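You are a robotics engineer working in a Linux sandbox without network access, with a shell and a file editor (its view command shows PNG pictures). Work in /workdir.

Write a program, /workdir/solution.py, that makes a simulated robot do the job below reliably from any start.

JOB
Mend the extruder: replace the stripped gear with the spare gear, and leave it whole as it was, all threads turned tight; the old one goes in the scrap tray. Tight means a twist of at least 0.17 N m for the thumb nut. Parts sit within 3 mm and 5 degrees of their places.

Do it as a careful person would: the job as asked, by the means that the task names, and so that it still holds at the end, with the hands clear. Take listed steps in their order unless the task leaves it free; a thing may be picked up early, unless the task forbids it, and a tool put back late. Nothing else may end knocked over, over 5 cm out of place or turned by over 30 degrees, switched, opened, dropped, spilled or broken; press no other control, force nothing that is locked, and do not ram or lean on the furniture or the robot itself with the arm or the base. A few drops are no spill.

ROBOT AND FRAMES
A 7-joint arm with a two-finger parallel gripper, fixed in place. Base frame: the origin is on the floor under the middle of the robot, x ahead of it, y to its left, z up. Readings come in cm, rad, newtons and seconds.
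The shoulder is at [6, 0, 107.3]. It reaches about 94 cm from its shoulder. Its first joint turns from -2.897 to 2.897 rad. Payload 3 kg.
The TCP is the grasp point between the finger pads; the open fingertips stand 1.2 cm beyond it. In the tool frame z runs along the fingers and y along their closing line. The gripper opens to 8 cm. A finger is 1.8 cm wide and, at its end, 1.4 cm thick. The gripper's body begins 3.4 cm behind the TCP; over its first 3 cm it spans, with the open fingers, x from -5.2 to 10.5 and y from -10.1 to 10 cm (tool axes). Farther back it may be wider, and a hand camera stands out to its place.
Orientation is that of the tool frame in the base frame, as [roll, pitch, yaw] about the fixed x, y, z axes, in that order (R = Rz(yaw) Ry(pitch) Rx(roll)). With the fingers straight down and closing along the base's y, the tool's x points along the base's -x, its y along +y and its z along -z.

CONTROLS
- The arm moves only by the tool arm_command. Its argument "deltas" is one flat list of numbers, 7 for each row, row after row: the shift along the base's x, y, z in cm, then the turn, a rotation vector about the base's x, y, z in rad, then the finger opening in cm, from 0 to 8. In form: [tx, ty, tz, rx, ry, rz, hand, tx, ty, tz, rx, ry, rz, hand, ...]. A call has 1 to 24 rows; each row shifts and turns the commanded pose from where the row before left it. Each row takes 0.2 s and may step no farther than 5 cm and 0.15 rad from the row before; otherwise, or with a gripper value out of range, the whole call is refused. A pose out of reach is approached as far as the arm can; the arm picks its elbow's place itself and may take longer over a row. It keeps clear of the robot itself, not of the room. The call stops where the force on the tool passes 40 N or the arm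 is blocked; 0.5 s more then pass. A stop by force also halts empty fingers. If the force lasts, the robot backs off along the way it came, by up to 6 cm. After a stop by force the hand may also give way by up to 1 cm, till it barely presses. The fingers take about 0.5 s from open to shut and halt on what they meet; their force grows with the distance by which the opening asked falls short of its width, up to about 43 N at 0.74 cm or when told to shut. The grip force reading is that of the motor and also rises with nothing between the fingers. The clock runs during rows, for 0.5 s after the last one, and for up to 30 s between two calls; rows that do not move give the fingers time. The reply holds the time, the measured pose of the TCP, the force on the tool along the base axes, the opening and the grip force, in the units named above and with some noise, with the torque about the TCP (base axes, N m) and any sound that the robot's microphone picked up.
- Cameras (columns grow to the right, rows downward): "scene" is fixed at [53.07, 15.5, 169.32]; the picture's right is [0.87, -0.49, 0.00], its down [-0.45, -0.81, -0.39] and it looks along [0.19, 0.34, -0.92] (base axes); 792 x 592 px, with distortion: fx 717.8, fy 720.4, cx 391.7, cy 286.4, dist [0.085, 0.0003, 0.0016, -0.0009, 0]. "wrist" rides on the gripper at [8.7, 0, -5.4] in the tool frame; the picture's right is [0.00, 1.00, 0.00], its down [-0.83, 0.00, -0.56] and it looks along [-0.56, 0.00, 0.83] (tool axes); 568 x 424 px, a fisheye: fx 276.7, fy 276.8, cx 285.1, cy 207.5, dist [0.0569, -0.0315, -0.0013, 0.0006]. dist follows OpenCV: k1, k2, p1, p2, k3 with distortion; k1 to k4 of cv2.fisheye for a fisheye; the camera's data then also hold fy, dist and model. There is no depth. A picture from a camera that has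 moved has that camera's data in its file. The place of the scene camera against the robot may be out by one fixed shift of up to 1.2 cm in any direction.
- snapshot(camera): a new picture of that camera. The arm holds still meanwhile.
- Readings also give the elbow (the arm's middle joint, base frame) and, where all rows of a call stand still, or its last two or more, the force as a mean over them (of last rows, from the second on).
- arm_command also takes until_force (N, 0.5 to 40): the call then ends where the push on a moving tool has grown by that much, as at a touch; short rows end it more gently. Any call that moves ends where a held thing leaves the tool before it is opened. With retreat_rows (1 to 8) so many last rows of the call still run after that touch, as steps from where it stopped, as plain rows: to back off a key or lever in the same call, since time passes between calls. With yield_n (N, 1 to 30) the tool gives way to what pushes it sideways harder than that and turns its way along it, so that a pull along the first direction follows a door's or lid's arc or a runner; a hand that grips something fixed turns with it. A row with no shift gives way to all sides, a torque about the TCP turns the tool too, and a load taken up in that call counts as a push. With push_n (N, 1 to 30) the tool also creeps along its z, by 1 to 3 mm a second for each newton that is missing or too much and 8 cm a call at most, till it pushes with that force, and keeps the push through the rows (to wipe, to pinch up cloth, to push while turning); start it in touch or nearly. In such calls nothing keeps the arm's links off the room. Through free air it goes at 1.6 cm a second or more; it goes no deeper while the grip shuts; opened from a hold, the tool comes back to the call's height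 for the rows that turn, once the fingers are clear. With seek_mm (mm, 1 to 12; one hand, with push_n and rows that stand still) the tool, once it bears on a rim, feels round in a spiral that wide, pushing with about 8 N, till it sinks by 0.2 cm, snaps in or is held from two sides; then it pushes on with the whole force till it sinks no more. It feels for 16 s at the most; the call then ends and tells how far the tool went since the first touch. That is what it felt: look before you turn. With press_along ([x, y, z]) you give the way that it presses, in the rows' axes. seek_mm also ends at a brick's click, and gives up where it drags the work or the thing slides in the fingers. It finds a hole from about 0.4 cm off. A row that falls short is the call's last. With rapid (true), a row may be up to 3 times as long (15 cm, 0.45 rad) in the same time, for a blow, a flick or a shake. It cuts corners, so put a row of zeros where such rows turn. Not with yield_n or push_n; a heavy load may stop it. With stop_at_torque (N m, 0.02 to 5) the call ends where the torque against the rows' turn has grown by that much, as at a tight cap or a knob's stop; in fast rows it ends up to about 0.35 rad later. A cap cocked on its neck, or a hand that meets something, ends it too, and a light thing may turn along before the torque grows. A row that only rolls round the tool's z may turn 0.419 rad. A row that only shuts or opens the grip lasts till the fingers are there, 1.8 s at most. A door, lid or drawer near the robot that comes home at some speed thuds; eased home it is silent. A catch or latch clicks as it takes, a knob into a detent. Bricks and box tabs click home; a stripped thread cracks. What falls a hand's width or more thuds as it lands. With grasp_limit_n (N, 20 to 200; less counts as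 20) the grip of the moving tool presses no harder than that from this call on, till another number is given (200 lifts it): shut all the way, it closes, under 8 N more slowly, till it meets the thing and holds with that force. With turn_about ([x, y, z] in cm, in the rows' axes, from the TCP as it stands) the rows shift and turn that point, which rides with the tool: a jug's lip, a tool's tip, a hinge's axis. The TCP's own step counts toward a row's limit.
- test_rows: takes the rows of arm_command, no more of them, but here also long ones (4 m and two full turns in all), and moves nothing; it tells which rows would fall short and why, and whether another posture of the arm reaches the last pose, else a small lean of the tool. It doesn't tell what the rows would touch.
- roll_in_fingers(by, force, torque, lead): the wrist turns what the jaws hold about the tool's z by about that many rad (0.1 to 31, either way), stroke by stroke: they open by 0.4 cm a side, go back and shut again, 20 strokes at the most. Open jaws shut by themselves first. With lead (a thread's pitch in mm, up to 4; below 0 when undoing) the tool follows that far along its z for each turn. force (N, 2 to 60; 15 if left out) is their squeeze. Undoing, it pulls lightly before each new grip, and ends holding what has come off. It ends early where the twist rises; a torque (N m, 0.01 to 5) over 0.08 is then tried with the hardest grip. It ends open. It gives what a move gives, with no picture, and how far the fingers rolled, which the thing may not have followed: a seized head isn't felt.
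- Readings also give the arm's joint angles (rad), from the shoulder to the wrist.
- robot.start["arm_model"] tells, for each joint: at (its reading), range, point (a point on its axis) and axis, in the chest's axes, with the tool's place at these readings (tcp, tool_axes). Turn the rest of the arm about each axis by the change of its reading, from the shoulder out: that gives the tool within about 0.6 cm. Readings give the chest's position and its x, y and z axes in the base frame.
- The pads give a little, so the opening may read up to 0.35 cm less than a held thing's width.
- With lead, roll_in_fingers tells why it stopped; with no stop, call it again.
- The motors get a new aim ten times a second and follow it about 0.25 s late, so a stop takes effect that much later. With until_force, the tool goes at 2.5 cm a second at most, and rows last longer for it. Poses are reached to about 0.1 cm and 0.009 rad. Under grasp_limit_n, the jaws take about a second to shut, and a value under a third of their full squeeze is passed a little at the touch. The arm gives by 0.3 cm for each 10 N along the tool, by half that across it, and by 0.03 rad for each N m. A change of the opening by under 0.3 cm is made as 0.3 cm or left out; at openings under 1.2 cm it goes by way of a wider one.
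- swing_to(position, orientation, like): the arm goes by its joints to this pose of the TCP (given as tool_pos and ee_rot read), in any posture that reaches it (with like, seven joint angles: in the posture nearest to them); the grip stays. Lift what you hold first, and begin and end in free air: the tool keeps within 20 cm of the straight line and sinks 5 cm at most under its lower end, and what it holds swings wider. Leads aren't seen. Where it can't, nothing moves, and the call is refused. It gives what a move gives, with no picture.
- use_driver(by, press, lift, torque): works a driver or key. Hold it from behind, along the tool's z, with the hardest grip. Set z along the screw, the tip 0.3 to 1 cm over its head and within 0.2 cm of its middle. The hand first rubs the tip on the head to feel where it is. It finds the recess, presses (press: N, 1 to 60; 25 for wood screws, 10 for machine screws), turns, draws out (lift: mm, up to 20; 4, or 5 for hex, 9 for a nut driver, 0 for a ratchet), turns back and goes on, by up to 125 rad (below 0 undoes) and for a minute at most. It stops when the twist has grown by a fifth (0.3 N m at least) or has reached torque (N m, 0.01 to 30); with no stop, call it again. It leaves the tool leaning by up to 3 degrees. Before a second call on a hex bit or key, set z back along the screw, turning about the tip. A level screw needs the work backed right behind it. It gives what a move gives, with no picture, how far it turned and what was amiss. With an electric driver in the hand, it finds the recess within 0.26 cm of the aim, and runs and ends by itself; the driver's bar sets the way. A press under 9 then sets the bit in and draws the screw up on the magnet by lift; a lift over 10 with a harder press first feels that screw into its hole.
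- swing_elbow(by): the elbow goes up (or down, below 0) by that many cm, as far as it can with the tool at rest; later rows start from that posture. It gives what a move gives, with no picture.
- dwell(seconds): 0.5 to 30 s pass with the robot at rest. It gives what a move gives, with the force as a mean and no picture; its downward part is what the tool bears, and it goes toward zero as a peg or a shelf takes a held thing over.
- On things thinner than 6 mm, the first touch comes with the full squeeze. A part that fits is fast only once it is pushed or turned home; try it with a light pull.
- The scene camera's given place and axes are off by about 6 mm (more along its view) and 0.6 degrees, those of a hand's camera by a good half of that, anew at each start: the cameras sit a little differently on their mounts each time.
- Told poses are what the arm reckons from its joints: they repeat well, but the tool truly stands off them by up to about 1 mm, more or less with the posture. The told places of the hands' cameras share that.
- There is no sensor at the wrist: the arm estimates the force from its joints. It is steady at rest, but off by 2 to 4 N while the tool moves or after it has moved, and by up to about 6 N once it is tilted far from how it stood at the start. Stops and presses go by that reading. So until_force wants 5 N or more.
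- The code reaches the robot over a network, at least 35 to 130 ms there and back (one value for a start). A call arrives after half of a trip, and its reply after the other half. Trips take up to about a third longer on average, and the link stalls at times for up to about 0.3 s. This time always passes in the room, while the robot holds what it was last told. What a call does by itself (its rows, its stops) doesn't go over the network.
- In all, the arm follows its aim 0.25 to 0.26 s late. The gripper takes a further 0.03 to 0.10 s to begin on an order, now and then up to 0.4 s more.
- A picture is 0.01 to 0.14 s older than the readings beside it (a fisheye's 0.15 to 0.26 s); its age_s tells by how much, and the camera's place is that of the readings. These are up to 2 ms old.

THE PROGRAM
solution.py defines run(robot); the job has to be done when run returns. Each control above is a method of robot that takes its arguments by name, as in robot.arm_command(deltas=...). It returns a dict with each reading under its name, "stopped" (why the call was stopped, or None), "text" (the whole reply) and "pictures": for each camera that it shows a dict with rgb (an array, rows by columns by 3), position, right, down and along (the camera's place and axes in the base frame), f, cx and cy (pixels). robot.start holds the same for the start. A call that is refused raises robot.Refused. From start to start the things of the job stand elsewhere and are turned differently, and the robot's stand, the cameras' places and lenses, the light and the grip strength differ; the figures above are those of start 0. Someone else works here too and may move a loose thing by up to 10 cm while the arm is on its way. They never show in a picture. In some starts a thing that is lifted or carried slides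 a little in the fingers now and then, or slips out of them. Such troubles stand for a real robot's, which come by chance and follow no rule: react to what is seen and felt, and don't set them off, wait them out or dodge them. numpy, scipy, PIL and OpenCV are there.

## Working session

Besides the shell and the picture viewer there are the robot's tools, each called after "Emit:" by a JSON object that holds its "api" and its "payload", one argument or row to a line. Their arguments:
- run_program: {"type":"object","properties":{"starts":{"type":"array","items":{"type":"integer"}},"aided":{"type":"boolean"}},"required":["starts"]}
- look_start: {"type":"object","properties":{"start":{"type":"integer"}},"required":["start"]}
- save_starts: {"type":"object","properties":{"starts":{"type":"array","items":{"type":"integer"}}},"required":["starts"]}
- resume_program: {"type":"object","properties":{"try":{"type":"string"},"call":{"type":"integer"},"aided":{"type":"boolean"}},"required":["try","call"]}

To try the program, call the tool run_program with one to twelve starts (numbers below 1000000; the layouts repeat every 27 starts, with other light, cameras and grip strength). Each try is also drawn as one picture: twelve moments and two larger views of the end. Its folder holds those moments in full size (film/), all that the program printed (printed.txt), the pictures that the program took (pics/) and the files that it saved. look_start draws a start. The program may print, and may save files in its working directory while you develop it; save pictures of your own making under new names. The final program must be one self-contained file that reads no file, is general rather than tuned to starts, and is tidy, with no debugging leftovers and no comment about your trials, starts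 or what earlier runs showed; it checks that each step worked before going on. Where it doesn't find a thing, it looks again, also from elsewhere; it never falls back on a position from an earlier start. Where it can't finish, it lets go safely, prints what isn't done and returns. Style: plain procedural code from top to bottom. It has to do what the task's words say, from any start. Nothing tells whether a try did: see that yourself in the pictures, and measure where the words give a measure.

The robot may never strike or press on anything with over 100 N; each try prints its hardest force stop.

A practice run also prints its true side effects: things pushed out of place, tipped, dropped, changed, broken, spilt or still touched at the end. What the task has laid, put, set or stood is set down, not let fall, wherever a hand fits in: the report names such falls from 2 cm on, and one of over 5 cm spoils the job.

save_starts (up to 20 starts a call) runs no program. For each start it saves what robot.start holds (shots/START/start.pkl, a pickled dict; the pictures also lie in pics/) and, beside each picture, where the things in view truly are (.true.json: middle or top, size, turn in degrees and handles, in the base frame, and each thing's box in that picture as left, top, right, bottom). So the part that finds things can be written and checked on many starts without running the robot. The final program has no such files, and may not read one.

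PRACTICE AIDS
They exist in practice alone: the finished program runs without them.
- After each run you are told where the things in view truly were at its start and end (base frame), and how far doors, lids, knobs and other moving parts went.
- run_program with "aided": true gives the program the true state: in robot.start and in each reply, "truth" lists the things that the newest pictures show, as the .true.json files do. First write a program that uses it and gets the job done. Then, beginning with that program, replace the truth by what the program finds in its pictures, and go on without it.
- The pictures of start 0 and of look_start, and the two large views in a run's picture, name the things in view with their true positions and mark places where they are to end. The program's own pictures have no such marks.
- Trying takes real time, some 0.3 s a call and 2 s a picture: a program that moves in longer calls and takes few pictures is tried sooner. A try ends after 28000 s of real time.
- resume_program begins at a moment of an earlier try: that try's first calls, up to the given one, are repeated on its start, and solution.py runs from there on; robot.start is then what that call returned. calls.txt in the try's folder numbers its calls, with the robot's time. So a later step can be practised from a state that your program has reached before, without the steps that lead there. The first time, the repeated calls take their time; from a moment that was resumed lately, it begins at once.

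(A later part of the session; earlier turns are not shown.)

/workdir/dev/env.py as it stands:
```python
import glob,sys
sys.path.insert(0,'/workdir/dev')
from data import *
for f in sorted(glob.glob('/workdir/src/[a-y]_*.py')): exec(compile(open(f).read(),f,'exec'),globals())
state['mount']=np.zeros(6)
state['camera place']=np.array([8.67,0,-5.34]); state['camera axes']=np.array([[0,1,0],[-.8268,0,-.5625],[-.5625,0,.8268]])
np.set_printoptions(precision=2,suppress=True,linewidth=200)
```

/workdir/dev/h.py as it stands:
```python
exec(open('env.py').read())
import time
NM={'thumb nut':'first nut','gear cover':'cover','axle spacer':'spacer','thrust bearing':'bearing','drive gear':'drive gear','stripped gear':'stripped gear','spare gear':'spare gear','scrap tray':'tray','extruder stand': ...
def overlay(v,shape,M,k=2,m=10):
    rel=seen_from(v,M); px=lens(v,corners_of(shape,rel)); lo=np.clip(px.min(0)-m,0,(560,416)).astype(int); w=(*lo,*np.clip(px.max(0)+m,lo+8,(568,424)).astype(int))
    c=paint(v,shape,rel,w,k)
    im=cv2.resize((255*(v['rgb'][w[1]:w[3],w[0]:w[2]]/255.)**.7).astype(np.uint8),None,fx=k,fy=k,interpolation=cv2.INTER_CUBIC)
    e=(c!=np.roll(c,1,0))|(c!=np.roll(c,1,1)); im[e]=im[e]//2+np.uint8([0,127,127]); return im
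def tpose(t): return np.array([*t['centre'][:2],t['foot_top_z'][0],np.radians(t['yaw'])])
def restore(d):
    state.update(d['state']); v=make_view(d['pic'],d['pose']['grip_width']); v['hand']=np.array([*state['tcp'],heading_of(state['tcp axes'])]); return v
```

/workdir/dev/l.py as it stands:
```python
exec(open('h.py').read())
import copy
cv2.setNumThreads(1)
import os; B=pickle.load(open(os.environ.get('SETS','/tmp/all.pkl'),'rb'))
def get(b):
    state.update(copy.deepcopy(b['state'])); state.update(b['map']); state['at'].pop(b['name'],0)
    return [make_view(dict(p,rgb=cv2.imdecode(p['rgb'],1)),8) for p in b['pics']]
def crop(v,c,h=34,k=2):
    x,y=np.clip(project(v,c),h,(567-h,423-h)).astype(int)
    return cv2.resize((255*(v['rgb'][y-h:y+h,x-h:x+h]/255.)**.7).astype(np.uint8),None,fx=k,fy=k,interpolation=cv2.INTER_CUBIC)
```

```bash
cd /workdir && cat src/f_finding.py src/g_handling.py src/z_run.py
```

```text
# ---------------------------------------------------------------- finding things

def survey(bearing):
    """Five pictures of the bench round a bearing."""
    rise()
    views = []
    for side, radius, lean in ((0.36, 62, -0.35), (0, 48, -0.2), (-0.36, 62, -0.35), (-0.13, 68, -0.4), (0.13, 68, -0.4)):
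        move(polar(radius, bearing + side, 106), bearing + side, lean, rest=3)
        views.append(look())
    return views


def look_round(centre):
    """Four pictures of a place, from all sides."""
    rise()
    views = []
    for turn in (-1.5, -0.1, 1.4, 2.9):
        place = centre[:2] - 2 * unit(bearing_of(centre) + turn)
        radius = np.clip(radius_of(place), 42, 77.5 - 4.5 * np.cos(turn))
        move(polar(radius, bearing_of(place), 92), bearing_of(centre) + turn, -0.2, 8.0, rest=3)
        views.append(look())
    straighten()
    return views


def calibrate(stand):
    """Look at the stand from five sides, and find its pose together with the error of the camera's mount."""
    bearing, shape, views = bearing_of(stand), shape_of("stand"), []
    for turn, lean, z, back in ((0, -0.2, 96, 1), (-1.25, 0, 92, 1), (0, 0, 92, 0), (1.25, 0, 92, 1), (1.25, -0.2, 96, 2)):
        move(polar(min(radius_of(stand) - back, 77 + 15 * lean), bearing, z), bearing + turn, lean, rest=3)
        views.append(look())
    stand = best_pose(views[::4], "stand", poses_round(stand, 1.8, 0.6), 5)
    both_ways = [fit_pose(views[1:4], "stand", stand + (0, 0, 0, turn), (8, 5))[0] for turn in (0, np.pi)]
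    values = [*best_pose(views, "stand", both_ways, 3.5), 0, 0, 0, 0, 0, 0]
    for blurs in ((5, 5, 3.5, 3.5, 2, 2), (3.5, 2, 2, 1.2, 1.2)):
        values, shares = fit(views, shape, lambda view, values: seen_from(view, frame(values[:4]), values[4:]),
                             values, [1, 1, 0, 0.1, 0.3, 0.3, 0.6, 0.006, 0.006, 0.006], blurs)
    if shares.min() < 0.4:
        return []
    state["at"]["stand"], state["mount"] = values[:4], values[4:]
    return views


def get_to_know_bench():
    """Find the stand, calibrate the hand camera on it, and map what is round it."""
    scene = make_view(state["robot"].start["pictures"]["scene"])
    bearings = [bearing_of(pose) for pose, _ in spot([scene], *PATCHES["stand"], SHOULDER, 100)[:1]]
    bearings += [0.8, 0.1, 1.5, -0.6, -1.3]
    for _ in range(8):
        bearing = bearings.pop(0) if bearings else 0.4
        unfold(bearing)
        views = survey(bearing)
        for stand, score in spot(views, *PATCHES["stand"], polar(68, bearing, TABLE), 35)[:1]:
            if score > 0.25 and abs(wrap(bearing_of(stand) - bearing)) > 0.2:
                bearings.insert(0, bearing_of(stand))
            elif score > 0.25:
                close_views = calibrate(stand)
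                if close_views:
                    map_bench(views + close_views, stand)
                if state["edge"]:
                    for name in ("spare gear", "tray"):
                        pick_out(views, name)
                    return
                bearings.insert(0, bearing_of(stand) + 0.05)
    raise Trouble("the extruder was not found")


def is_another(name, pose):
    """Whether a place is that of some other thing."""
    return any(other != name and np.linalg.norm(pose[:2] - place[:2]) < (4.0 if other == "stand" else 1.2)
               for other, place in state["at"].items())


def pick_out(views, name, tried=()):
    """Take the likeliest place of a thing in a survey for its place, until a close look tells."""
    best = 0.2
    for pose, score in spot(views, *PATCHES[name], state["grid"].mean((0, 1)), 45):
        score -= 0.3 * sum(np.linalg.norm(pose[:2] - place[:2]) < 2 for place in tried)
        on_table = pose[:2] @ state["edge"][0] > state["edge"][1] - 2.5
        if score > best and on_table and radius_of(pose) < 92 and not is_another(name, pose):
            best, state["at"][name] = score, pose


def held_pose(view):
    """Where the held part ought to be when a view is taken."""
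    heading = view["hand"][3]
    return np.array([*(view["hand"][:3] - grip_offset(state["held"], heading, state["lean"])), heading - state["hold"]])


def colour_shown(view, name, matrix):
    """How much of a thing's colour a view shows where that is supposed to be."""
    covered = (paint(view, shape_of(name), seen_from(view, matrix)) > 0) & (view["usable"] > 0)
    return likeness(view, PATCHES[name][0])[covered].sum() / max(covered.sum(), 100)


def sight(view, name):
    """Note where a close view shows a thing, at or near its last place. Returns whether it does."""
    last = state["at"][name]
    view = among_others(view, name, max(prism[2] for prism in placed(shape_of(name), last)))
    period, step = TURNS.get(name, (1, 1))
    for rough in [last] + [pose for pose, _ in spot([view], *PATCHES[name], last, 12)]:
        pose = fit_pose([view], name, rough, (6, 4, 3.5))[0]
        if rough is not last or step < 0.1 or state["fallen"] is not None:
            pose = best_pose([view], name, [pose + (0, 0, 0, turn) for turn in np.arange(0, period, step)], 1.5)
        pose, share = fit_pose([view], name, pose, (2, 2, 1.2, 1.2))
        if share > 0.33 and colour_shown(view, name, frame(pose)) > 0.15 and not is_another(name, pose):
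            note(name, pose)
            return True
    return False


def find(name):
    """See a thing from straight above; where it is not at its last place, survey the bench. Returns whether it is seen."""
    tried = []
    for aside in (0.0, 0.15, -0.3, 0.3, None):
        if name in state["at"]:
            last = state["at"][name]
            travel(polar(np.clip(radius_of(last) - 3, 40, 76), bearing_of(last), CARRY), bearing_of(last), 0.0, None)
            if sight(look(), name):
                return True
            tried.append(last)
        if aside is not None:
            centre = state["grid"].mean((0, 1))
            views = survey(bearing_of(centre) + aside)
            map_bench(views, centre)
            pick_out(views, name, tried)
    if tried:
        state["at"][name] = tried[0]
    return False


def need(name):
    if not find(name):
        raise Trouble(f"the {name} was not found")

# ---------------------------------------------------------------- handling the parts

STROKE = 3.0                   # of the wrist, in turning a nut
THREAD = 0.6                   # how far a nut rises till it is free
LEAD = 0.1 / (2 * np.pi)       # of the nuts' thread, for each rad


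def cover_hold():
    """Of the two ways to hold the cover, the one that is easier on the wrist."""
    return wrap(seat_heading("spacer", 0) - state["at"]["stand"][3])


def over_seat(name, hold):
    """Bring the hand over a part's seat, as the hand camera shows that from there."""
    seen = False
    for _ in range(6):
        place = np.array([*seat_of(name)[:2], CARRY])
        heading = bearing_of(place) + hold if "nut" in name else seat_heading(name, hold)
        if seen and np.linalg.norm(place - state["tcp"]) < 0.6:
            return settle(place, heading, 0.0)
        travel(place, heading, 0.0, None if state["held"] else GRIPS[name][2])
        seen = sight(look(), "stand")
        if not seen:
            need("stand")
    raise Mishap("the extruder does not stay in its place")


def grasp(name, place, widths=None, force=25):
    """From over a part, go down round it and shut the fingers; they have to halt between two widths."""
    least, most = widths or (GRIPS[name][1] - 0.2, GRIPS[name][1] + 0.2)
    heading, lean = state["heading"], state["lean"]
    if feel_way(place):
        raise Mishap(f"the fingers met something on their way to the {name}")
    settle(place, heading, lean)
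    set_grip(0, force)
    if not least < state["reading"]["grip_width"] < most:
        raise Mishap(f"the fingers did not get hold of the {name}")
    state["least width"] = least - 0.4


def let_go(name):
    state["held"] = None
    set_grip(GRIPS[name][2])


def nut_stroke(name, angle, turn=0.38, **options):
    """Turn the gripped nut along its thread. Returns why that was stopped, if it was."""
    begin = state["heading"]
    stopped = follow(line(state["aim"] + angle * LEAD * UP, begin + angle, turn=turn), **options)
    state["raised"][name] = np.clip(state["raised"][name] + LEAD * wrap(state["heading"] - begin), 0, THREAD)
    # A nut that is gripped off its middle pulls the hand aside by twice that much in half a turn.
    state["at"]["stand"][:2] += 0.5 * (state["tcp"] - state["aim"])[:2]
    return stopped


def regrip_nut(name, heading, force):
    opening = GRIPS[name][2] - 0.2
    place = seat_of(name) + (GRIPS[name][0] + state["raised"][name]) * UP
    back = line(place, heading, 0.0, opening, turn=0.38, rest=2)
    stopped = follow(line(opening=opening) + back + [(*back[-1][:3], 0)], grasp_limit_n=force)
    if stopped or abs(state["reading"]["grip_width"] - GRIPS[name][1]) > 0.2:
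        raise Mishap(f"the fingers lost the {name}")


def undo_nut(name):
    """Turn the gripped nut, stroke by stroke, until it follows a light pull."""
    first = state["heading"]
    state["loose"].add(name)
    for _ in range(30):
        if nut_stroke(name, STROKE):
            raise Mishap(f"the {name} jammed")
        threaded, before = state["aim"], state["tcp"][2]
        if state["raised"][name] >= THREAD:
            for pull in (0.45, 1.0):
                move(threaded + pull * UP, step=0.2, rest=2)
                if state["tcp"][2] - before < pull - 0.17:
                    break
            else:
                return
            move(threaded)
        regrip_nut(name, first, 30)
    raise Trouble(f"the {name} does not come off")


def do_up_nut(name):
    """Run the gripped nut down its stud, and turn it until it has twice stood a twist well over that asked.

    The torque reading is noisy, so a stop counts only once the nut has been turned down the whole thread.
    """
    first, firm = state["heading"], 0
    move(state["aim"] - 0.08 * UP)
    for _ in range(40):
        if firm == 0:
            stopped = nut_stroke(name, -STROKE, stop_at_torque=0.25)
        else:
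            stopped = nut_stroke(name, -0.8, 0.05, stop_at_torque=0.33)
        if stopped and "torque" not in stopped:
            raise Mishap(f"the {name} jammed")
        firm = firm + 1 if stopped and state["raised"][name] < 0.005 else 0
        if firm == 3:
            return state["loose"].discard(name)
        regrip_nut(name, first, 200 if firm else 30)
    raise Mishap(f"the {name} does not come tight")


def take_off(name):
    over_seat(name, -STROKE / 2 if "nut" in name else cover_hold() if name == "cover" else holds_of(name)[0])
    grasp(name, seat_of(name) + (GRIPS[name][0] + state["raised"][name]) * UP, force=60 if "nut" in name else 30)
    if "nut" in name:
        undo_nut(name)
    state["hold"] = state["heading"] - state["at"]["stand"][3] - state["fitted"].pop(name)
    state["held"] = name
    if feel_to(CARRY):
        raise Mishap(f"the {name} sticks on its way up")


def lost(name):
    """Count a part as fallen, at its last place."""
    state["fallen"] = state["at"].pop(name)[:3]
    return Mishap(f"the {name} does not stand where the hand can take it")


def pick_up(name):
    """Take a part from the table, once two looks in a row agree about its place."""
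    seen, before = find(name), np.zeros(3)
    for _ in range(5):
        plan = seen and plan_grip(name)
        if not plan:
            break
        place, heading, lean = plan
        travel(place + 6 * UP, heading, lean, GRIPS[name][2])
        if np.linalg.norm(place - before) < 0.5:
            grasp(name, place)
            return state.update(held=name, hold=heading - state["at"].pop(name)[3])
        seen, before = sight(look(), name) or find(name), place
    raise lost(name)


def feel_for_table(z, slack):
    """Lower the held part until it touches, which it has to do within some slack over a height of the TCP."""
    if feel_to(z + slack):
        obstacle = [mark(disc(1.5, state["tcp"][:2]), TABLE + 2, "obstacle")]
        state["heights"] = np.maximum(state["heights"], heights_of(obstacle))
        raise Mishap(f"something lies where the {state['held']} was to be set down")
    feel_to(max(z - 0.8, lowest_height(state["lean"]) - 0.1), 5, 0.13)


def park(name):
    """Set the held part down on bare table."""
    lean = state["lean"] if abs(state["lean"]) > 0.1 else 0.0
    plan = plan_parking(name, lean)
    if plan is None:
        raise Trouble(f"there is no room on the table for the {name}")
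    place, heading = plan
    travel(place + 6 * UP, heading, lean, None)
    feel_for_table(place[2], 1.2)
    let_go(name)
    note(name, [*(place - grip_offset(name, heading, lean))[:2], TABLE, heading - state["hold"]])
    move(state["aim"] + 6 * UP, step=2.0, rest=3)
    if not sight(look(), name) and not find(name):
        raise lost(name)


def scrap(name):
    """Lay the held gear in the tray."""
    need("tray")
    plan = plan_scrapping()
    if plan is None:
        raise Trouble("the tray is out of reach")
    place, heading = plan
    travel(place + 6 * UP, heading, 0.0, None)
    tray = state["at"]["tray"]
    if not sight(look(), "tray") or np.linalg.norm(state["at"]["tray"][:2] - tray[:2]) > 0.5:
        raise Mishap("the tray has moved")
    if feel_to(place[2] + 1.2):
        raise Mishap("the hand does not get down to the tray")
    feel_to(place[2] - 0.3, 5, 0.2)
    let_go(name)
    move(state["aim"] + 6 * UP, step=2.0, rest=3)
    laid = [*place[:2], TABLE + TRAY_FLOOR, heading - state["hold"]]
    pose, share = fit_pose([among_others(look(), name, TABLE + 2.5)], name, laid, (4, 3.5, 2, 2))
    if share < 0.3 or not in_tray(pose):
        state["fallen"] = place
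        if locate(name) is None or not in_tray(state["fallen"]):
            raise Mishap(f"the {name} is not in the tray")
    state.update(scrapped=True, fallen=None)


def thread_on(name):
    """From over its seat, feel the held part down its axle or stud, and its teeth into mesh."""
    heading, nut = state["heading"], "nut" in name
    home = seat_of(name) + (GRIPS[name][0] + THREAD * nut) * UP
    tip = TABLE + (11.0 if nut or name == "cover" else 9.8) + GRIPS[name][0]
    misses = [(0, 0), (0.08, 0), (-0.08, 0), (0, 0.08), (0, -0.08), (0.16, 0), (-0.16, 0)]
    turns = [0, 1, -1, 2, -2, 3, -3]
    pitch = 2 * np.pi / (28 if name == "spare gear" else 32)
    feel_to(tip + 0.4)
    while misses and turns:
        settle(np.array([*(home[:2] + turned(misses[0], heading)), state["aim"][2]]), heading + turns[0] * pitch / 7, 0.0)
        if not feel_to(home[2] - 0.7, 6, 0.25):
            break
        short = state["tcp"][2] - home[2]
        if short < 0.2:
            return turns[0] * pitch / 7
        (turns if "gear" in name and short < 1.3 else misses).pop(0)
        move(np.array([*state["aim"][:2], state["aim"][2] + 0.35]))
    return None


def is_seated(views, name):
    raised = height_on_seat(views, name)
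    return raised is not None and raised < 0.5


def put_on(name):
    """Put the held part in its place on the extruder."""
    turn, nut = None, "nut" in name
    if abs(state["lean"]) < 0.1:
        over_seat(name, STROKE / 2 if nut else state["hold"])
        turn = thread_on(name)
    if turn is None:
        feel_to(CARRY, 12)
        park(name)
        raise Mishap(f"the {name} has to be gripped anew")
    state["fitted"][name], state["raised"][name], state["held"] = turn, THREAD * nut, None
    if nut:
        do_up_nut(name)
    let_go(name)
    move(np.array([*state["aim"][:2], CARRY]), step=2.5, rest=3)
    if not nut and not is_seated([look()], name) and not is_seated(look_round(seat_of(name)), name):
        raise Mishap(f"the {name} does not sit in its place")


def drag_stand(goal):
    """Slide the whole extruder over the table by its cover."""
    if np.linalg.norm(goal[:2] - state["at"]["stand"][:2]) < 0.8:
        return
    over_seat("cover", cover_hold())
    grasp("cover", seat_of("cover") + GRIPS["cover"][0] * UP, force=30)
    move(state["aim"] + (*(goal[:2] - state["at"]["stand"][:2]), 0), step=0.3, rest=2)
    let_go("cover")
    state["at"]["stand"][:2] = goal[:2]
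    need("stand")
    if np.linalg.norm(goal[:2] - state["at"]["stand"][:2]) > 0.8:
        raise Mishap("the extruder did not follow the hand")


# ---------------------------------------------------------------- the job

IN_THE_WAY = ["first nut", "second nut", "cover", "spacer", "bearing", "drive gear"]


def begin(robot):
    state.clear()
    state.update(robot=robot, mount=np.zeros(6), opening=8.0, held=None, fallen=None, edge=None, at={},
                 loose=set(), scrapped=False)
    state["fitted"] = {name: 0.0 for name in SEATS if name != "spare gear"}
    state["raised"] = {name: 0.0 for name in SEATS}
    state["tried grips"] = []
    take_reading(robot.start)
    aim_from_reading()
    camera = robot.start["pictures"]["wrist"]
    state["camera place"] = (np.array(camera["position"]) - state["tcp"]) @ state["tcp axes"]
    state["camera axes"] = np.array([camera["right"], camera["down"], camera["along"]]) @ state["tcp axes"]


def recover():
    """After a mishap, see what the hand still holds and get it clear."""
    if has_slipped():
        state["held"], state["fallen"] = None, state["tcp"].copy()
    if not state["held"] and state["opening"] == 0:
        set_grip(min(state["reading"]["grip_width"] + 1.2, 8))
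    feel_to(max(CARRY, state["aim"][2]), 15)
    if not state["held"]:
        straighten()


def persist(step, *arguments):
    """Do a step, beginning it again after any mishap."""
    for attempt in range(12):
        try:
            if attempt:
                recover()
            return step(*arguments)
        except Mishap as mishap:
            print(f"Trying again: {mishap}.")
    raise Trouble("the same step went wrong again and again")


def bring(name, deliver):
    """Take a part from wherever it is, and deliver it."""
    if state["fallen"] is not None:
        retrieve(name)
        if deliver is park:
            return
    if name in state["fitted"]:
        take_off(name)
    elif state["held"] != name:
        pick_up(name)
    deliver(name)


def get_ready():
    """Find the things, and bring the spare gear and the extruder into easy reach."""
    persist(get_to_know_bench)
    persist(need, "tray")
    persist(need, "spare gear")
    home = state["home"] = state["at"]["stand"].copy()
    too_far = max(radius_of(seat_of(name)) for name in ("first nut", "second nut")) - 79.0
    working_place = polar(radius_of(home) - max(too_far, 0), bearing_of(home), TABLE)
    state["at"]["stand"][:3] = working_place
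    plan = plan_grip("spare gear")
    state["at"]["stand"][:3] = home[:3]
    if plan is None or plan[2]:
        persist(bring, "spare gear", park)
    persist(drag_stand, working_place)


def get_rid_of_stripped_gear():
    """Scrap the stripped gear; should it get out of the hand's reach on its way, the extruder is built up all the same."""
    try:
        persist(bring, "stripped gear", scrap)
    except Trouble as trouble:
        if state["held"] or state["fallen"] is None:
            raise
        print(f"Going on, although {trouble}.")
        state["scrapped"], state["fallen"] = in_tray(state["fallen"]), None


def mend():
    get_ready()
    for name in IN_THE_WAY:
        persist(bring, name, park)
    get_rid_of_stripped_gear()
    for name in ["spare gear", *reversed(IN_THE_WAY)]:
        persist(bring, name, put_on)
    persist(drag_stand, state["home"])
    follow(line(polar(55, bearing_of(state["home"]), 104), bearing_of(state["home"]), 0.0))


def stand_down():
    """Put down whatever the hand holds, and get it clear."""
    recover()
    if state["held"]:
        (park if state["fallen"] is None else lay_down)(state["held"])
    rise()


def run(robot):
    begin(robot)
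    try:
        mend()
    except (Trouble, Mishap) as trouble:
        print(f"Giving up: {trouble}.")
        try:
            persist(stand_down)
        except Trouble as trouble:
            print(f"The hand is not clear: {trouble}.")
    left = [] if state["scrapped"] else ["the stripped gear is not in the tray"]
    left += [f"the {name} is not fitted" for name in ["spare gear", *IN_THE_WAY] if name not in state["fitted"]]
    left += [f"the {name} is not tight" for name in state["loose"]]
    print("Not done: " + "; ".join(left) + "." if left else "The extruder is mended.")
```

```bash
cd /workdir && cat dev/mk2.py dev/t31.py dev/t24.py; ls runs | tail -30; ls /tmp/*.pkl
```

```text
# collect look_round sets of runs with truth -> /tmp/sets.pkl
exec(open('h.py').read())
import re
RN={v:k for k,v in NM.items()}; RN['second nut']='thumb nut'
B=[]
for run in sys.argv[2:]:
    tr=open(f'/workdir/runs/{run}/trace.txt').read()
    L=pickle.load(open(f'/workdir/runs/{run}/log.pkl','rb'))
    D=load(run); first=[d for d in D if 'get_to_know' in d['tag']][-10:]
    st=[d for d in D if '/find' in d['tag']][0]['state']; state.update(st); state['at']=dict(st['at'])
    map_bench([make_view(d['pic'],8) for d in first],st['at']['stand']); MAP=dict(grid=state['grid'],heights=state['heights'])
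    seen=set()
    for m in re.finditer(r'^(\d+) \d+s fallen\? (\D+) \[',tr,re.M):
        i=int(m[1]); n=m[2]
        if i in seen: continue
        seen.add(i)
        P=[r for t,r in L[:i+1] if r.get('pictures') and 'look_round' in t][-4:]
        st=P[0]['state']; T={}
        for r in P:
            for q in r.get('truth',[]):
                if 'centre' in q: T[q['name'],tuple(q['centre'])]=q
        C=[q for (k,_),q in T.items() if k==RN[n]]
        if 'nut' in n:
            other='second nut' if n=='first nut' else 'first nut'; state.update(st)
            o=seat_of(other)[:2] if other in st['fitted'] else st['at'].get(other,seat_of(other))[:2]
            C=[q for q in sorted(C,key=lambda q:-np.linalg.norm(q['centre'][:2]-o)) if np.linalg.norm(q['centre'][:2]-o)>1.5]
        B.append(dict(run=run,i=i,name=n,at=np.array(st['fallen']),pics=[r['pictures']['wrist'] for r in P],state=st,map=MAP,true=C[0] if C else None,all=list(T.values())))
pickle.dump(B,open(sys.argv[1],'wb')); print(len(B))
for k,b in enumerate(B): print(k,b['run'][9:],b['i'],b['name'],b['true'] and (b['true']['centre'],b['true']['tilt']),end=' | ')
exec(open('l.py').read())
# dry run of salvage
_ps=plan_salvage
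def plan_salvage(n,m,room,mg,up):
    t0=time.time(); r=_ps(n,m,room,mg,up); print('   ',mg,up,r and (r[0].round(1),np.round(r[1:],2)),'%.1fs'%(time.time()-t0)); return r
_pr=plan_raking
def plan_raking(n,m):
    t0=time.time(); r=_pr(n,m); print("    rake",r,"%.1fs"%(time.time()-t0)); return r
def travel(p,h,l,o): print('   travel',p,'%.2f %.2f %.1f'%(h,l,o),'local',turned(p[:2]-s[:2],-s[3])); raise Mishap()
for k in map(int,sys.argv[1:]):
    b=B[k]; t=b['true']; n=b['name']; V=get(b); state['fitted'].pop(n,0); state['held']=None; s=state['at']['stand']
    state.update(aim=np.array([*b['at'][:2],91.]),heading=1.,lean=0.,opening=8.); state['tried grips']=[]
    M=make_out(V,n,b['at']); print(k,b['run'],n,t and (t['centre'],t['tilt']),(M@(*widest_of(n)[0],1))[:3],'tilt %.0f'%np.degrees(np.arccos(M[2,2])),'local',turned(M[:2,3]-s[:2],-s[3]))
    for _ in range(1):
        try: salvage(n,M)
        except Mishap: pass
        except Trouble as e: print('   ',e); break
exec(open('l.py').read())
sel=[int(x) for x in sys.argv[2:]]; n_ok=0; T0=time.time(); last=None
for k,b in [(k,b) for k,b in enumerate(B) if not sel or k in sel][int(sys.argv[1])::2]:
    t=b['true']
    if not t or t['centre'][2]>89 or t['tilt'] is None: continue
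    n=b['name']; d=np.linalg.norm(t['centre'][:2]-b['at'][:2])
    if not sel and (87<k<94 or 113<k<125 or 128<k<135 or 139<k<153): continue
    V=get(b); state['fitted'].pop(n,0); state['held']=None; state['heading']=0.; state['lean']=0.
    if np.linalg.norm(t['centre'][:2]-seat_of(n)[:2])<.5: continue
    M=make_out(V,n,b['at']); s=state['at']['stand']; w=turned(t['centre'][:2]-s[:2],-s[3])
    head='%d %s w%s z%.1f tilt %d d%.0f'%(k,n.replace('first ','').replace('second ',''),w.round(0),t['centre'][2],t['tilt'],d)
    if M is None: print(head,'NONE',flush=True); continue
    c=(M@(*widest_of(n)[0],1))[:3]; ti=np.degrees(np.arccos(M[2,2])); e=np.linalg.norm((c-t['centre'])[:2]); te=abs(ti-t['tilt'])
    if n in REVERSIBLE: te=min(te,abs(180-ti-t['tilt']))
    if e>.55 or te>11 or sel: print(head,'| %.0f'%ti,'e%.1f'%e,flush=True)
    else: n_ok+=1
print(999,'ok',n_ok,'%.0fs'%(time.time()-T0))
026_start218
027_start219
027_start221
027_start224
027_start227
027_start229
027_start230
027_start233
027_start234
027_start236
027_start238
027_start240
027_start242
028_start224
029_start224
030_start230
031_start233
032_start233
033_start270
033_start271
033_start274
033_start276
033_start277
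033_start279
033_start280
033_start282
033_start285
033_start286
033_start289
033_start291
/tmp/R.pkl
/tmp/all.pkl
/tmp/bench.pkl
/tmp/lost.pkl
/tmp/s27.pkl
/tmp/s28.pkl
/tmp/sets.pkl
```

```bash
cd /workdir/dev && export OMP_NUM_THREADS=1 OPENBLAS_NUM_THREADS=1 && cat l.py h.py | head -80; python3 mk2.py /tmp/s33.pkl 033_start270 033_start274 033_start285
```

```text
exec(open('h.py').read())
import copy
cv2.setNumThreads(1)
import os; B=pickle.load(open(os.environ.get('SETS','/tmp/all.pkl'),'rb'))
def get(b):
    state.update(copy.deepcopy(b['state'])); state.update(b['map']); state['at'].pop(b['name'],0)
    return [make_view(dict(p,rgb=cv2.imdecode(p['rgb'],1)),8) for p in b['pics']]
def crop(v,c,h=34,k=2):
    x,y=np.clip(project(v,c),h,(567-h,423-h)).astype(int)
    return cv2.resize((255*(v['rgb'][y-h:y+h,x-h:x+h]/255.)**.7).astype(np.uint8),None,fx=k,fy=k,interpolation=cv2.INTER_CUBIC)
exec(open('env.py').read())
import time
NM={'thumb nut':'first nut','gear cover':'cover','axle spacer':'spacer','thrust bearing':'bearing','drive gear':'drive gear','stripped gear':'stripped gear','spare gear':'spare gear','scrap tray':'tray','extruder stand':'stand'}
def overlay(v,shape,M,k=2,m=10):
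    rel=seen_from(v,M); px=lens(v,corners_of(shape,rel)); lo=np.clip(px.min(0)-m,0,(560,416)).astype(int); w=(*lo,*np.clip(px.max(0)+m,lo+8,(568,424)).astype(int))
    c=paint(v,shape,rel,w,k)
    im=cv2.resize((255*(v['rgb'][w[1]:w[3],w[0]:w[2]]/255.)**.7).astype(np.uint8),None,fx=k,fy=k,interpolation=cv2.INTER_CUBIC)
    e=(c!=np.roll(c,1,0))|(c!=np.roll(c,1,1)); im[e]=im[e]//2+np.uint8([0,127,127]); return im
def tpose(t): return np.array([*t['centre'][:2],t['foot_top_z'][0],np.radians(t['yaw'])])
def restore(d):
    state.update(d['state']); v=make_view(d['pic'],d['pose']['grip_width']); v['hand']=np.array([*state['tcp'],heading_of(state['tcp axes'])]); return v
48
0 270 48 spare gear ([84.4, 35.4, 77.0], 0) | 1 270 82 spare gear ([47.2, 53.0, 77.0], 0) | 2 270 142 first nut ([56.5, 37.3, 76.7], 0) | 3 270 223 cover ([66.4, 29.6, 76.4], 0) | 4 270 233 cover ([66.4, 29.6, 76.4], 0) | 5 270 253 cover ([62.0, 28.6, 76.4], 0) | 6 270 290 cover None | 7 270 309 cover None | 8 270 328 cover None | 9 270 348 cover None | 10 270 368 cover None | 11 270 387 cover None | 12 270 407 cover None | 13 274 89 first nut ([41.3, 56.5, 76.7], 0) | 14 274 261 stripped gear ([45.7, 46.6, 77.0], 0) | 15 274 280 stripped gear ([45.7, 46.6, 77.0], 0) | 16 274 338 stripped gear ([45.7, 46.6, 77.0], 0) | 17 274 357 stripped gear ([45.7, 46.6, 77.0], 0) | 18 274 376 stripped gear ([45.7, 46.6, 77.0], 0) | 19 274 396 stripped gear ([45.7, 46.6, 77.0], 0) | 20 274 443 spare gear ([59.9, 46.3, 77.0], 0) | 21 274 477 spare gear ([66.4, 44.6, 77.0], 0) | 22 274 761 cover ([70.7, 39.7, 76.4], 0) | 23 274 797 cover ([53.6, 48.2, 76.4], 0) | 24 274 817 cover ([61.5, 43.8, 76.4], 0) | 25 274 887 second nut ([72.2, 44.5, 77.2], 90) | 26 274 897 second nut ([72.2, 44.5, 77.2], 90) | 27 274 939 second nut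 ([71.9, 35.0, 76.7], 0) | 28 274 978 second nut ([65.9, 40.3, 76.7], 0) | 29 285 88 first nut ([28.6, 70.1, 76.7], 0) | 30 285 121 first nut ([31.5, 58.3, 76.7], 0) | 31 285 201 cover ([33.6, 61.2, 76.4], 0) | 32 285 222 cover ([25.7, 59.2, 76.4], 0) | 33 285 300 bearing ([35.8, 53.1, 76.4], 0) | 34 285 310 bearing ([35.8, 53.1, 76.4], 0) | 35 285 330 bearing ([35.8, 53.1, 76.4], 0) | 36 285 349 bearing ([35.8, 53.1, 76.4], 0) | 37 285 367 bearing ([35.8, 53.1, 76.4], 0) | 38 285 386 bearing ([35.8, 53.1, 76.4], 0) | 39 285 420 bearing ([42.8, 41.9, 76.4], 0) | 40 285 477 drive gear ([50.6, 58.3, 77.2], 180) | 41 285 487 drive gear ([50.6, 58.3, 77.2], 180) | 42 285 506 drive gear ([50.6, 58.3, 77.2], 180) | 43 285 540 drive gear ([49.1, 44.9, 77.2], 0) | 44 285 684 drive gear ([49.1, 44.9, 77.2], 0) | 45 285 803 spacer ([32.6, 62.2, 76.7], 0) | 46 285 837 spacer ([50.4, 47.2, 76.7], 0) | 47 285 873 spacer ([45.4, 50.8, 76.7], 0) | 
```

```bash
cd /workdir && cat src/b_pictures.py src/c_models.py
```

```text
# ---------------------------------------------------------------- pictures

def make_view(picture, opening=None):
    """A picture with its colours taken relative to the wood, and a mask of its usable pixels."""
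    view = dict(picture)
    view["axes"] = np.array([picture["right"], picture["down"], picture["along"]], float)
    view["position"] = np.array(picture["position"], float)
    logs = np.log(cv2.GaussianBlur(picture["rgb"].astype(np.float32), (0, 0), 0.7) + 8)
    tint = np.dstack([logs[..., 0] - logs[..., 1], logs[..., 1] - logs[..., 2], logs.mean(-1)])
    woody = (abs(tint[..., 0] - 0.22) < 0.2) & (abs(tint[..., 1] - 0.3) < 0.22) & (tint[..., 2] > 3.6)
    view["tint"] = tint - np.median(tint[woody] if woody.any() else tint.reshape(-1, 3), axis=0)
    red, green, blue = np.moveaxis(picture["rgb"].astype(np.float32), -1, 0)
    view["channels"] = np.dstack([(red + green + blue) / 3, 1.5 * (red - green), 1.5 * (green - blue)])
    view["usable"] = np.ones(tint.shape[:2], np.uint8)
    view["backdrop"] = np.zeros(3 * np.array(tint.shape[:2]), np.uint8)
    if picture["model"] == "fisheye":
        mask_hand(view, opening)
    return view


def lens(view, q):
    """Pixels of points that are given in the camera's own frame."""
    k = view["dist"]
    if view["model"] == "fisheye":
        r = np.hypot(q[..., 0], q[..., 1]) + 1e-9
        angle = np.minimum(np.arctan2(r, q[..., 2]), 1.5)
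        a2 = angle * angle
        scale = angle * (1 + a2 * (k[0] + a2 * (k[1] + a2 * (k[2] + a2 * k[3])))) / r
        x, y = q[..., 0] * scale, q[..., 1] * scale
    else:
        depth = np.maximum(q[..., 2], 1.0)
        x, y = np.clip(q[..., 0] / depth, -1.2, 1.2), np.clip(q[..., 1] / depth, -1.2, 1.2)
        r2 = x * x + y * y
        scale = 1 + r2 * (k[0] + r2 * (k[1] + r2 * k[4]))
        x, y = (x * scale + 2 * k[2] * x * y + k[3] * (r2 + 2 * x * x),
                y * scale + k[2] * (r2 + 2 * y * y) + 2 * k[3] * x * y)
    return np.stack([view["f"] * x + view["cx"], view["fy"] * y + view["cy"]], -1)


def camera_pose(view, mount=None):
    """The camera's place and axes; the hand camera's are corrected by the error of its mount."""
    if view["model"] != "fisheye":
        return view["position"], view["axes"]
    mount = state["mount"] if mount is None else mount
    return (view["position"] + mount[:3] @ view["axes"],
            Rotation.from_rotvec(mount[3:]).as_matrix() @ view["axes"])


def project(view, points, mount=None):
    position, axes = camera_pose(view, mount)
    return lens(view, (np.asarray(points, float) - position) @ axes.T)


def mask_hand(view, opening):
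    """Take the fingers, the gripper's body and the dark corners out of the usable pixels."""
    rows, columns = np.indices(view["usable"].shape)
    off_axis = np.hypot(columns - view["cx"], rows - view["cy"]) / view["f"]
    view["usable"][off_axis > 1.04] = 0
    hand = [[(x, y, -3.7) for x in (-9, 4.1) for y in (side, side + 1)] for side in range(-14, 14)]
    for side in (-1, 1):
        pad = [(x, side * (opening / 2 + y), z) for x in (-1.1, 1.1) for y in (-0.1, 1.7) for z in (-1.3, 1.4)]
        link = [(x, side * (opening / 2 + y), z) for x in (-1.4, 1.4)
                for y, z in ((0.9, -0.6), (1.8, 0.4), (4.9, -2.0), (5.2, -4.0), (1.2, -4.0))]
        hand += [pad, link]
    for corners in hand:
        q = (np.array(corners) - state["camera place"]) @ state["camera axes"].T - state["mount"][:3]
        cv2.fillConvexPoly(view["usable"], cv2.convexHull(lens(view, q).astype(np.int32)), 0)


def likeness(view, colour):
    """How much each pixel looks like a colour, from 0 to 1."""
    if colour not in view:
        warm, yellow, light = np.moveaxis(view["tint"], -1, 0)
        limits = {
            "wood": [(0.1 - abs(warm - 0.02)) / 0.03, (0.17 - abs(yellow - 0.04)) / 0.05, (light + 0.95) / 0.2],
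            "yellow": [(yellow - 0.3) / 0.2, (0.08 - warm) / 0.08],
            "red": [(warm - 0.45) / 0.3, (0.15 - yellow) / 0.2],
            "black": [(-0.7 - light) / 0.3, (0.1 - yellow) / 0.15, (0.15 - warm) / 0.15],
            "white": [(-0.2 - warm - yellow) / 0.1, (warm + 0.32) / 0.08, (light + 0.25) / 0.3],
            "blue": [(-0.6 - warm - yellow) / 0.3],
            "brass": [(yellow - 0.12) / 0.12, (0.35 - warm) / 0.1],
            "steel": [(-0.1 - warm - yellow) / 0.15, (0.9 + warm + yellow) / 0.2],
            "brown": [(warm - 0.05) / 0.06, (0.55 - warm) / 0.1, (0.25 - yellow) / 0.1, (-0.3 - light) / 0.25],
        }[colour]
        view[colour] = np.clip(np.min(limits, axis=0), 0, 1).astype(np.float32)
    return view[colour]


def plan_view(view, image, grid, z):
    """An image laid out on a level grid of places at height z, and where it could be seen."""
    pixels = project(view, np.dstack([grid, np.full(grid.shape[:2], z)])).astype(np.float32)
    seen = cv2.remap(view["usable"], pixels[..., 0], pixels[..., 1], cv2.INTER_NEAREST)
    return cv2.remap(image, pixels[..., 0], pixels[..., 1], cv2.INTER_LINEAR), seen.astype(np.float32)


def colour_map(views, colour, grid, z):
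    """The mean likeness to a colour, over the views that show each place."""
    maps = [plan_view(view, likeness(view, colour), grid, z) for view in views]
    return sum(value * seen for value, seen in maps) / np.maximum(sum(seen for _, seen in maps), 1)


def make_grid(centre, half, cell):
    steps = np.arange(-round(half / cell), round(half / cell) + 1) * cell
    return np.dstack(np.meshgrid(centre[0] + steps, centre[1] + steps))


def mean_within(values, stencil):
    return cv2.filter2D(values, -1, (stencil / stencil.sum()).astype(np.float32), borderType=cv2.BORDER_CONSTANT)


def smoothed(image, weight, sigma):
    """An image blurred over its weighted pixels alone."""
    blurred = cv2.GaussianBlur(image * weight, (0, 0), sigma).reshape(image.shape)
    return blurred / (cv2.GaussianBlur(weight, (0, 0), sigma).reshape(weight.shape) + 1e-6)


def spot(views, colour, z, half_size, rounding, centre, reach):
    """Rough poses of patches of a colour with that outline at that height, each with a score, the best first."""
    cell = 0.4
    grid = make_grid(centre, reach, cell)
    found = colour_map(views, colour, grid, TABLE + z)
    yaws = np.radians(np.arange(0, 180, 5)) if max(half_size) > rounding else [0.0]
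    scores = []
    for yaw in yaws:
        local = abs(turned(make_grid((0, 0), np.hypot(*half_size) + 2.5, cell), -yaw))
        outside = np.linalg.norm(np.maximum(local - half_size + rounding, 0), axis=-1) - rounding
        scores.append(mean_within(found, outside < 0) - 1.5 * mean_within(found, abs(outside - 1.4) < 0.8))
    best, turn = np.max(scores, 0), np.argmax(scores, 0)
    peaks = np.argwhere((best == ndimage.maximum_filter(best, 11)) & (best > 0.15))
    spots = [(np.array([*grid[row, column], TABLE, yaws[turn[row, column]]]), best[row, column]) for row, column in peaks]
    return sorted(spots, key=lambda found: -found[1])[:4]

# ---------------------------------------------------------------- the shapes of the things
# A shape is a list of upright prisms: (outline, low, high, name of the top, name of the side).

def disc(radius, at=(0, 0), corners=24):
    return at + radius * unit(np.arange(corners) * 2 * np.pi / corners).T


def slab(half_x, half_y, rounding, at=(0, 0)):
    """A rectangle with round corners; its sides have many points, as the fisheye bends them."""
    points = []
    for quarter, (a, b) in enumerate([(half_x, half_y), (half_y, half_x)] * 2):
        side = np.c_[np.full(9, a), np.linspace(rounding - b, b - rounding, 9)]
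        corner = (a - rounding, b - rounding) + rounding * unit(np.linspace(0, np.pi / 2, 6)[1:-1]).T
        points.append(turned(np.vstack([side, corner]), quarter * np.pi / 2))
    return np.vstack(points) + at


def wheel(teeth, first=0.0):
    """A gear's outline; its first tooth lies so many pitches from the x axis."""
    pitch_radius = 0.075 * teeth
    flank = [(-0.18, -0.14), (0.0, -0.11), (0.15, -0.04), (0.15, 0.04), (0.0, 0.11), (-0.18, 0.14)]
    return np.array([(pitch_radius + out) * unit((k + first) * 2 * np.pi / teeth + across / pitch_radius)
                     for k in range(teeth) for out, across in flank])


def mark(outline, z, name):
    return outline, z, z, name, name


def placed(shape, pose):
    return [(turned(outline, pose[3]) + pose[:2], low + pose[2], high + pose[2], top, side)
            for outline, low, high, top, side in shape]


def gear_shape(colour):
    return [(wheel(28, 0.5), 0, 1.0, colour, colour + " side"), (wheel(12), 1.0, 2.0, colour + " top", colour + " flank"),
            mark(disc(0.24), 0, "bore"), mark(disc(0.24), 2.0, "bore")]


def stand_shape():
    shape = [(slab(8.5, 5.0, 0.8), 0, 0.8, "base", "base side"),
             (slab(7.8, 3.6, 0.62), 5.15, PLATE, "plate", "plate side"),
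             (disc(0.2, (-0.79, 0), 12), PLATE, 9.8, "post", "axle"),
             (disc(0.3, (2.53, 0), 12), PLATE, 9.8, "post", "axle")]
    for x in (-1, 1):
        shape += [(disc(0.58, (6.4 * x, 0), 6), PLATE, 9.1, "post", "post side"),
                  (disc(0.3, (6.4 * x, 0), 12), 9.1, 11.0, "post", "stud"),
                  (slab(0.57, 1.1, 0.05, (3.38, 2.4 * x)), PLATE, 6.47, "plate", "guide"),
                  (slab(0.35, 0.5, 0.05, (3.38, 4.0 * x)), 5.75, 6.35, "fitting", "fitting")]
        for y in (-1, 1):
            screw, ring = (7.0 * x, 2.8 * y), (-3.81 + 1.55 * x, 1.55 * y)
            shape += [(disc(0.5, screw, 8), 0.8, 5.1, "leg", "leg"),
                      (disc(0.29, screw, 12), PLATE, 5.74, "screw", "screw side"),
                      mark(disc(0.13, screw, 12), 5.74, "socket"),
                      mark(disc(0.23, ring, 12), PLATE, "ring"), mark(disc(0.14, ring, 12), PLATE, "plate")]
    return shape


NUT = [(disc(0.85), 0, 0.4, "nut", "nut side"), (disc(1.18), 0.4, 1.4, "nut", "nut side"),
       mark(disc(0.37), 0, "bore"), mark(disc(0.37), 1.4, "bore")]
SHAPES = {
    "stand": stand_shape(),
    "tray": [(slab(4.5, 5.0, 0.7), 0, 2.5, "rim", "tray side"), mark(slab(4.15, 4.65, 0.4), 2.5, "inside")],
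    "pinion": [(wheel(12), 0, 1.0, "pinion", "pinion side"), (disc(0.65), 1.0, 1.9, "pinion", "pinion side")],
    "first nut": NUT,
    "second nut": NUT,
    "cover": [(slab(7.6, 1.5, 1.0), 0, 0.8, "cover", "cover side"), mark(disc(0.78, (-3.81, 0)), 0.8, "window")],
    "spacer": [(disc(0.7), 0, 1.4, "spacer", "spacer side"), mark(disc(0.26), 1.4, "bore")],
    "bearing": [(disc(1.1), 0, 0.9, "steel", "steel side"), mark(disc(0.88), 0.9, "seal"),
                mark(disc(0.58), 0.9, "steel"), mark(disc(0.38), 0.9, "bore")],
    "drive gear": [(disc(0.72), 0, 1.0, "hob", "hob side"), (wheel(32, 0.5), 1.0, 2.0, "drive", "drive side"),
                   (disc(0.8), 2.0, 2.5, "drive", "drive side"), mark(disc(0.36), 0, "bore"), mark(disc(0.36), 2.5, "bore")],
    "stripped gear": gear_shape("brown"),
    "spare gear": gear_shape("white"),
}

FACES = {face: number + 1 for number, face in enumerate(
    sorted({face for shape in SHAPES.values() for prism in shape for face in prism[3:]}))}

# Where each part sits: along the stand, and its foot over the table.
SEATS = {"pinion": (-3.81, PLATE), "stripped gear": (-0.79, PLATE), "spare gear": (-0.79, PLATE),
         "drive gear": (2.53, PLATE), "spacer": (-0.79, 7.6), "bearing": (2.53, 8.1), "cover": (0.0, 9.1),
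         "first nut": (-6.4, 9.9), "second nut": (6.4, 9.9)}

# How each thing shows from afar: a colour, the height of that, and its outline's half size and rounding.
PATCHES = {"stand": ("yellow", PLATE, (7.8, 3.6), 0.6), "tray": ("red", 1.5, (4.5, 5.0), 0.7),
           "first nut": ("brass", 0.9, (1.2, 1.2), 1.2), "second nut": ("brass", 0.9, (1.2, 1.2), 1.2),
           "cover": ("black", 0.6, (7.6, 1.5), 1.0), "spacer": ("blue", 0.8, (0.8, 0.8), 0.8),
           "bearing": ("steel", 0.8, (1.1, 1.1), 1.1), "drive gear": ("red", 1.6, (2.4, 2.4), 2.4),
           "stripped gear": ("brown", 1.0, (2.1, 2.1), 2.1), "spare gear": ("white", 1.0, (2.1, 2.1), 2.1)}

# The turn after which a thing is the same again, and the steps in which its turn is sought. Round things have none.
TURNS = {"stand": (2 * np.pi, np.pi), "tray": (np.pi, np.pi / 2), "cover": (2 * np.pi, np.pi),
         "drive gear": (np.pi / 16, np.pi / 64), "stripped gear": (np.pi / 2, np.pi / 60),
         "spare gear": (np.pi / 2, np.pi / 60)}

# How each part is held: the TCP over its foot, its width between the pads, and the opening to clear it.
GRIPS = {"first nut": (1.55, 2.3, 3.6), "second nut": (1.55, 2.3, 3.6), "cover": (1.35, 2.95, 4.4),
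         "spacer": (1.4, 1.35, 3.0), "bearing": (1.35, 2.13, 3.6), "drive gear": (2.5, 5.03, 6.4),
         "stripped gear": (2.4, 2.0, 3.2), "spare gear": (2.4, 2.0, 3.4)}


def shape_of(name, without=None):
    """A thing's shape as it is now: the stand comes with the parts that sit on it."""
    shape = SHAPES[name]
    if name == "stand":
        for part, turn in state["fitted"].items():
            if part != without:
                shape = shape + placed(SHAPES[part], (SEATS[part][0], 0, SEATS[part][1], turn))
    return shape


def seat_of(name):
    x, y, _, yaw = state["at"]["stand"]
    return np.array([*((x, y) + SEATS[name][0] * unit(yaw)), TABLE + SEATS[name][1]])


# ---------------------------------------------------------------- fitting shapes to pictures

def frame(pose):
    matrix = np.eye(4)
    matrix[:3, :3], matrix[:3, 3] = Rotation.from_euler("z", pose[3]).as_matrix(), pose[:3]
    return matrix


def nudge(twist, pivot):
    """The matrix of a shift and a turn about a pivot."""
    matrix = np.eye(4)
    matrix[:3, :3] = Rotation.from_rotvec(twist[3:]).as_matrix()
    matrix[:3, 3] = twist[:3] + pivot - matrix[:3, :3] @ pivot
    return matrix


def seen_from(view, matrix, mount=None):
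    """From a thing's own frame to that of a view's camera."""
    position, axes = camera_pose(view, mount)
    return np.vstack([np.c_[axes, -axes @ position], (0, 0, 0, 1)]) @ matrix


def corners_of(shape, matrix):
    corners = np.vstack([np.c_[prism[0], np.full(len(prism[0]), z)] for prism in shape for z in prism[1:3]])
    return corners @ matrix[:3, :3].T + matrix[:3, 3]


def paint(view, shape, relative, window=None, scale=1):
    """Which of the FACES each point of a window shows (0 for none), at so many points a pixel."""
    left, top, right, bottom = window or (0, 0, *view["usable"].shape[::-1])
    canvas = np.zeros(((bottom - top) * scale, (right - left) * scale), np.uint8)
    if not shape:
        return canvas
    eye = np.linalg.inv(relative)[2, 3]
    shape = sorted(shape, key=lambda prism: -max(eye - prism[2], prism[1] - eye))
    pixels = (lens(view, corners_of(shape, relative)) - (left, top) + 0.5) * scale - 0.5
    rims = np.split(np.round(pixels * 16).astype(np.int32), np.cumsum([len(prism[0]) for prism in shape for _ in "lh"]))
    for (_, low, high, face, side), lower, upper in zip(shape, rims[::2], rims[1::2]):
        if high > low:
            for quad in np.stack([upper, np.roll(upper, 1, 0), np.roll(lower, 1, 0), lower], 1):
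                cv2.fillConvexPoly(canvas, quad, FACES[side], cv2.LINE_8, 4)
        if not low < eye < high:
            cv2.fillPoly(canvas, [upper if eye > low else lower], FACES[face], cv2.LINE_8, 4)
    return canvas


def among_others(view, name, z):
    """A view made ready for a thing at a height: the other things are its backdrop, or hide it if they are higher."""
    others = {other: pose for other, pose in state["at"].items() if other != name}
    if state["held"] not in (None, name):
        others[state["held"]] = held_pose(view)
    prisms = [prism for other, pose in others.items() for prism in placed(shape_of(other, name), pose)]
    relative = seen_from(view, np.eye(4))
    hidden = cv2.dilate(paint(view, [prism for prism in prisms if prism[1] > z], relative), np.ones((9, 9)))
    backdrop = paint(view, [prism for prism in prisms if prism[1] <= z], relative, None, 3)
    channels = np.dstack([view["channels"], 100 * likeness(view, PATCHES[name][0])]) if name in SEATS else view["channels"]
    return dict(view, usable=view["usable"] * (hidden == 0), backdrop=backdrop, channels=channels)


def compare(view, shape, relative, blur, pivot=None, ways=()):
    """Paint a shape over the view's backdrop, colour the faces to suit the picture, and compare the edges of both.

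    Returns the share of the edges left over by the backdrop that the shape explains, and the normal equations
    for the given ones of the six ways in which it can be nudged.
    """
    corners, limit = corners_of(shape, relative), np.array(view["usable"].shape[::-1])
    pixels = lens(view, corners)
    low = np.clip(pixels.min(0) - 4 * blur - 4, 0, limit - 8).astype(int)
    window = left, top, right, bottom = *low, *np.clip(pixels.max(0) + 4 * blur + 4, low + 8, limit).astype(int)
    size, scale = (right - left, bottom - top), 1 if blur > 3 else 3
    usable = view["usable"][top:bottom, left:right, None].astype(np.float32)
    backdrop = view["backdrop"][3 * top:3 * bottom, 3 * left:3 * right]
    backdrop = backdrop if scale == 3 else backdrop[1::3, 1::3]

    def shrunk(image):
        return cv2.resize(image.astype(np.float32), size, interpolation=cv2.INTER_AREA)

    def edges(image, softness):
        return (smoothed(image, usable, np.hypot(blur, softness)) - smoothed(image, usable, 3 * blur))[near]

    def painted(twist):
        canvas = paint(view, shape, relative @ nudge(twist, pivot), window, scale)
        return np.where(canvas, canvas, backdrop)

    def coloured(canvas):
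        shown = np.nonzero(np.bincount(canvas[::2, ::2].ravel()))[0]
        faces = edges(np.dstack([shrunk(canvas == face) for face in shown]), 0.8)
        palette, weight = np.zeros((len(FACES) + 1, seen.shape[1]), np.float32), 1
        for _ in range(3):
            palette[shown] = np.linalg.solve(faces.T @ (weight * faces) + 0.05 * np.eye(len(shown)), faces.T @ (weight * seen))
            error = seen - faces @ palette[shown]
            spread = (error ** 2).sum(-1, keepdims=True)
            weight = 1 / (1 + spread / (4 * spread.mean()))
        return palette, error, weight

    canvas = paint(view, shape, relative, window, scale)
    near = (cv2.GaussianBlur(shrunk(canvas > 0), (0, 0), 1.5 * blur) > 0.03) & (usable[..., 0] > 0)
    if near.sum() < 30:
        return 0.0, np.zeros((6, 6)), np.zeros(6)
    seen = edges(view["channels"][top:bottom, left:right], 0)
    palette, error, weight = coloured(np.where(canvas, canvas, backdrop))
    slopes = np.zeros((6, *error.shape))
    for k in ways:
        step = 0.6 * blur * np.linalg.norm(corners.mean(0)) / view["f"]
        step /= 1 if k < 3 else np.linalg.norm(corners.std(0))
        ahead, behind = (shrunk(palette[painted(np.eye(6)[k] * way)]) for way in (step, -step))
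        slopes[k] = edges(ahead - behind, 0.8) / (2 * step)
    weighted = (slopes * weight).reshape(6, -1) / ((error ** 2).sum(-1).mean() * 20 * blur ** 2)
    share = 1 - (error ** 2).sum() / (coloured(backdrop)[1] ** 2).sum()
    return share, weighted @ slopes.reshape(6, -1).T, weighted @ error.ravel()


def fit(views, shape, relative_of, guess, doubt, blurs):
    """The values for which the shape, at relative_of(view, values), suits the views best; and how well it suits each.

    Doubt is how far off each value's guess may be; a value without doubt stays.
    """
    guess, doubt = np.array(guess, float), np.array(doubt, float)
    values, pivot = guess.copy(), corners_of(shape, np.eye(4)).mean(0)
    for blur in blurs:
        normal, pull, shares = np.eye(len(values)), (guess - values) / np.maximum(doubt, 1e-9), []
        for view in views:
            relative = relative_of(view, values)
            moves = [np.linalg.solve(relative, relative_of(view, values + 0.001 * way)) for way in np.diag(doubt)]
            twists = 1000 * np.array([[*(move[:3] @ (*pivot, 1) - pivot), *Rotation.from_matrix(move[:3, :3]).as_rotvec()]
                                      for move in moves])
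            share, firmness, push = compare(view, shape, relative, blur, pivot, np.nonzero(abs(twists).max(0) > 1e-4)[0])
            normal, pull, shares = normal + twists @ firmness @ twists.T, pull + twists @ push, shares + [share]
        values += 1.3 * doubt * np.linalg.solve(normal, pull)
    return values, np.array(shares)


def fit_pose(views, name, guess, blurs):
    """The pose of a thing that rests at a known height, and the share of its edges that this explains."""
    pose, shares = fit(views, shape_of(name), lambda view, pose: seen_from(view, frame(pose)),
                       guess, [1, 1, 0, 0.2 * (name in TURNS)], blurs)
    return pose, shares.max()


def poses_round(pose, half, step):
    return [np.array([*place, *pose[2:]]) for place in make_grid(pose, half, step).reshape(-1, 2)]


def best_pose(views, name, poses, blur):
    """Of several poses for a thing, the one that suits the views best."""
    shape = shape_of(name)
    shares = [sum(compare(view, shape, seen_from(view, frame(pose)), blur)[0] for view in views) for pose in poses]
    return np.array(poses[np.argmax(shares)])
```

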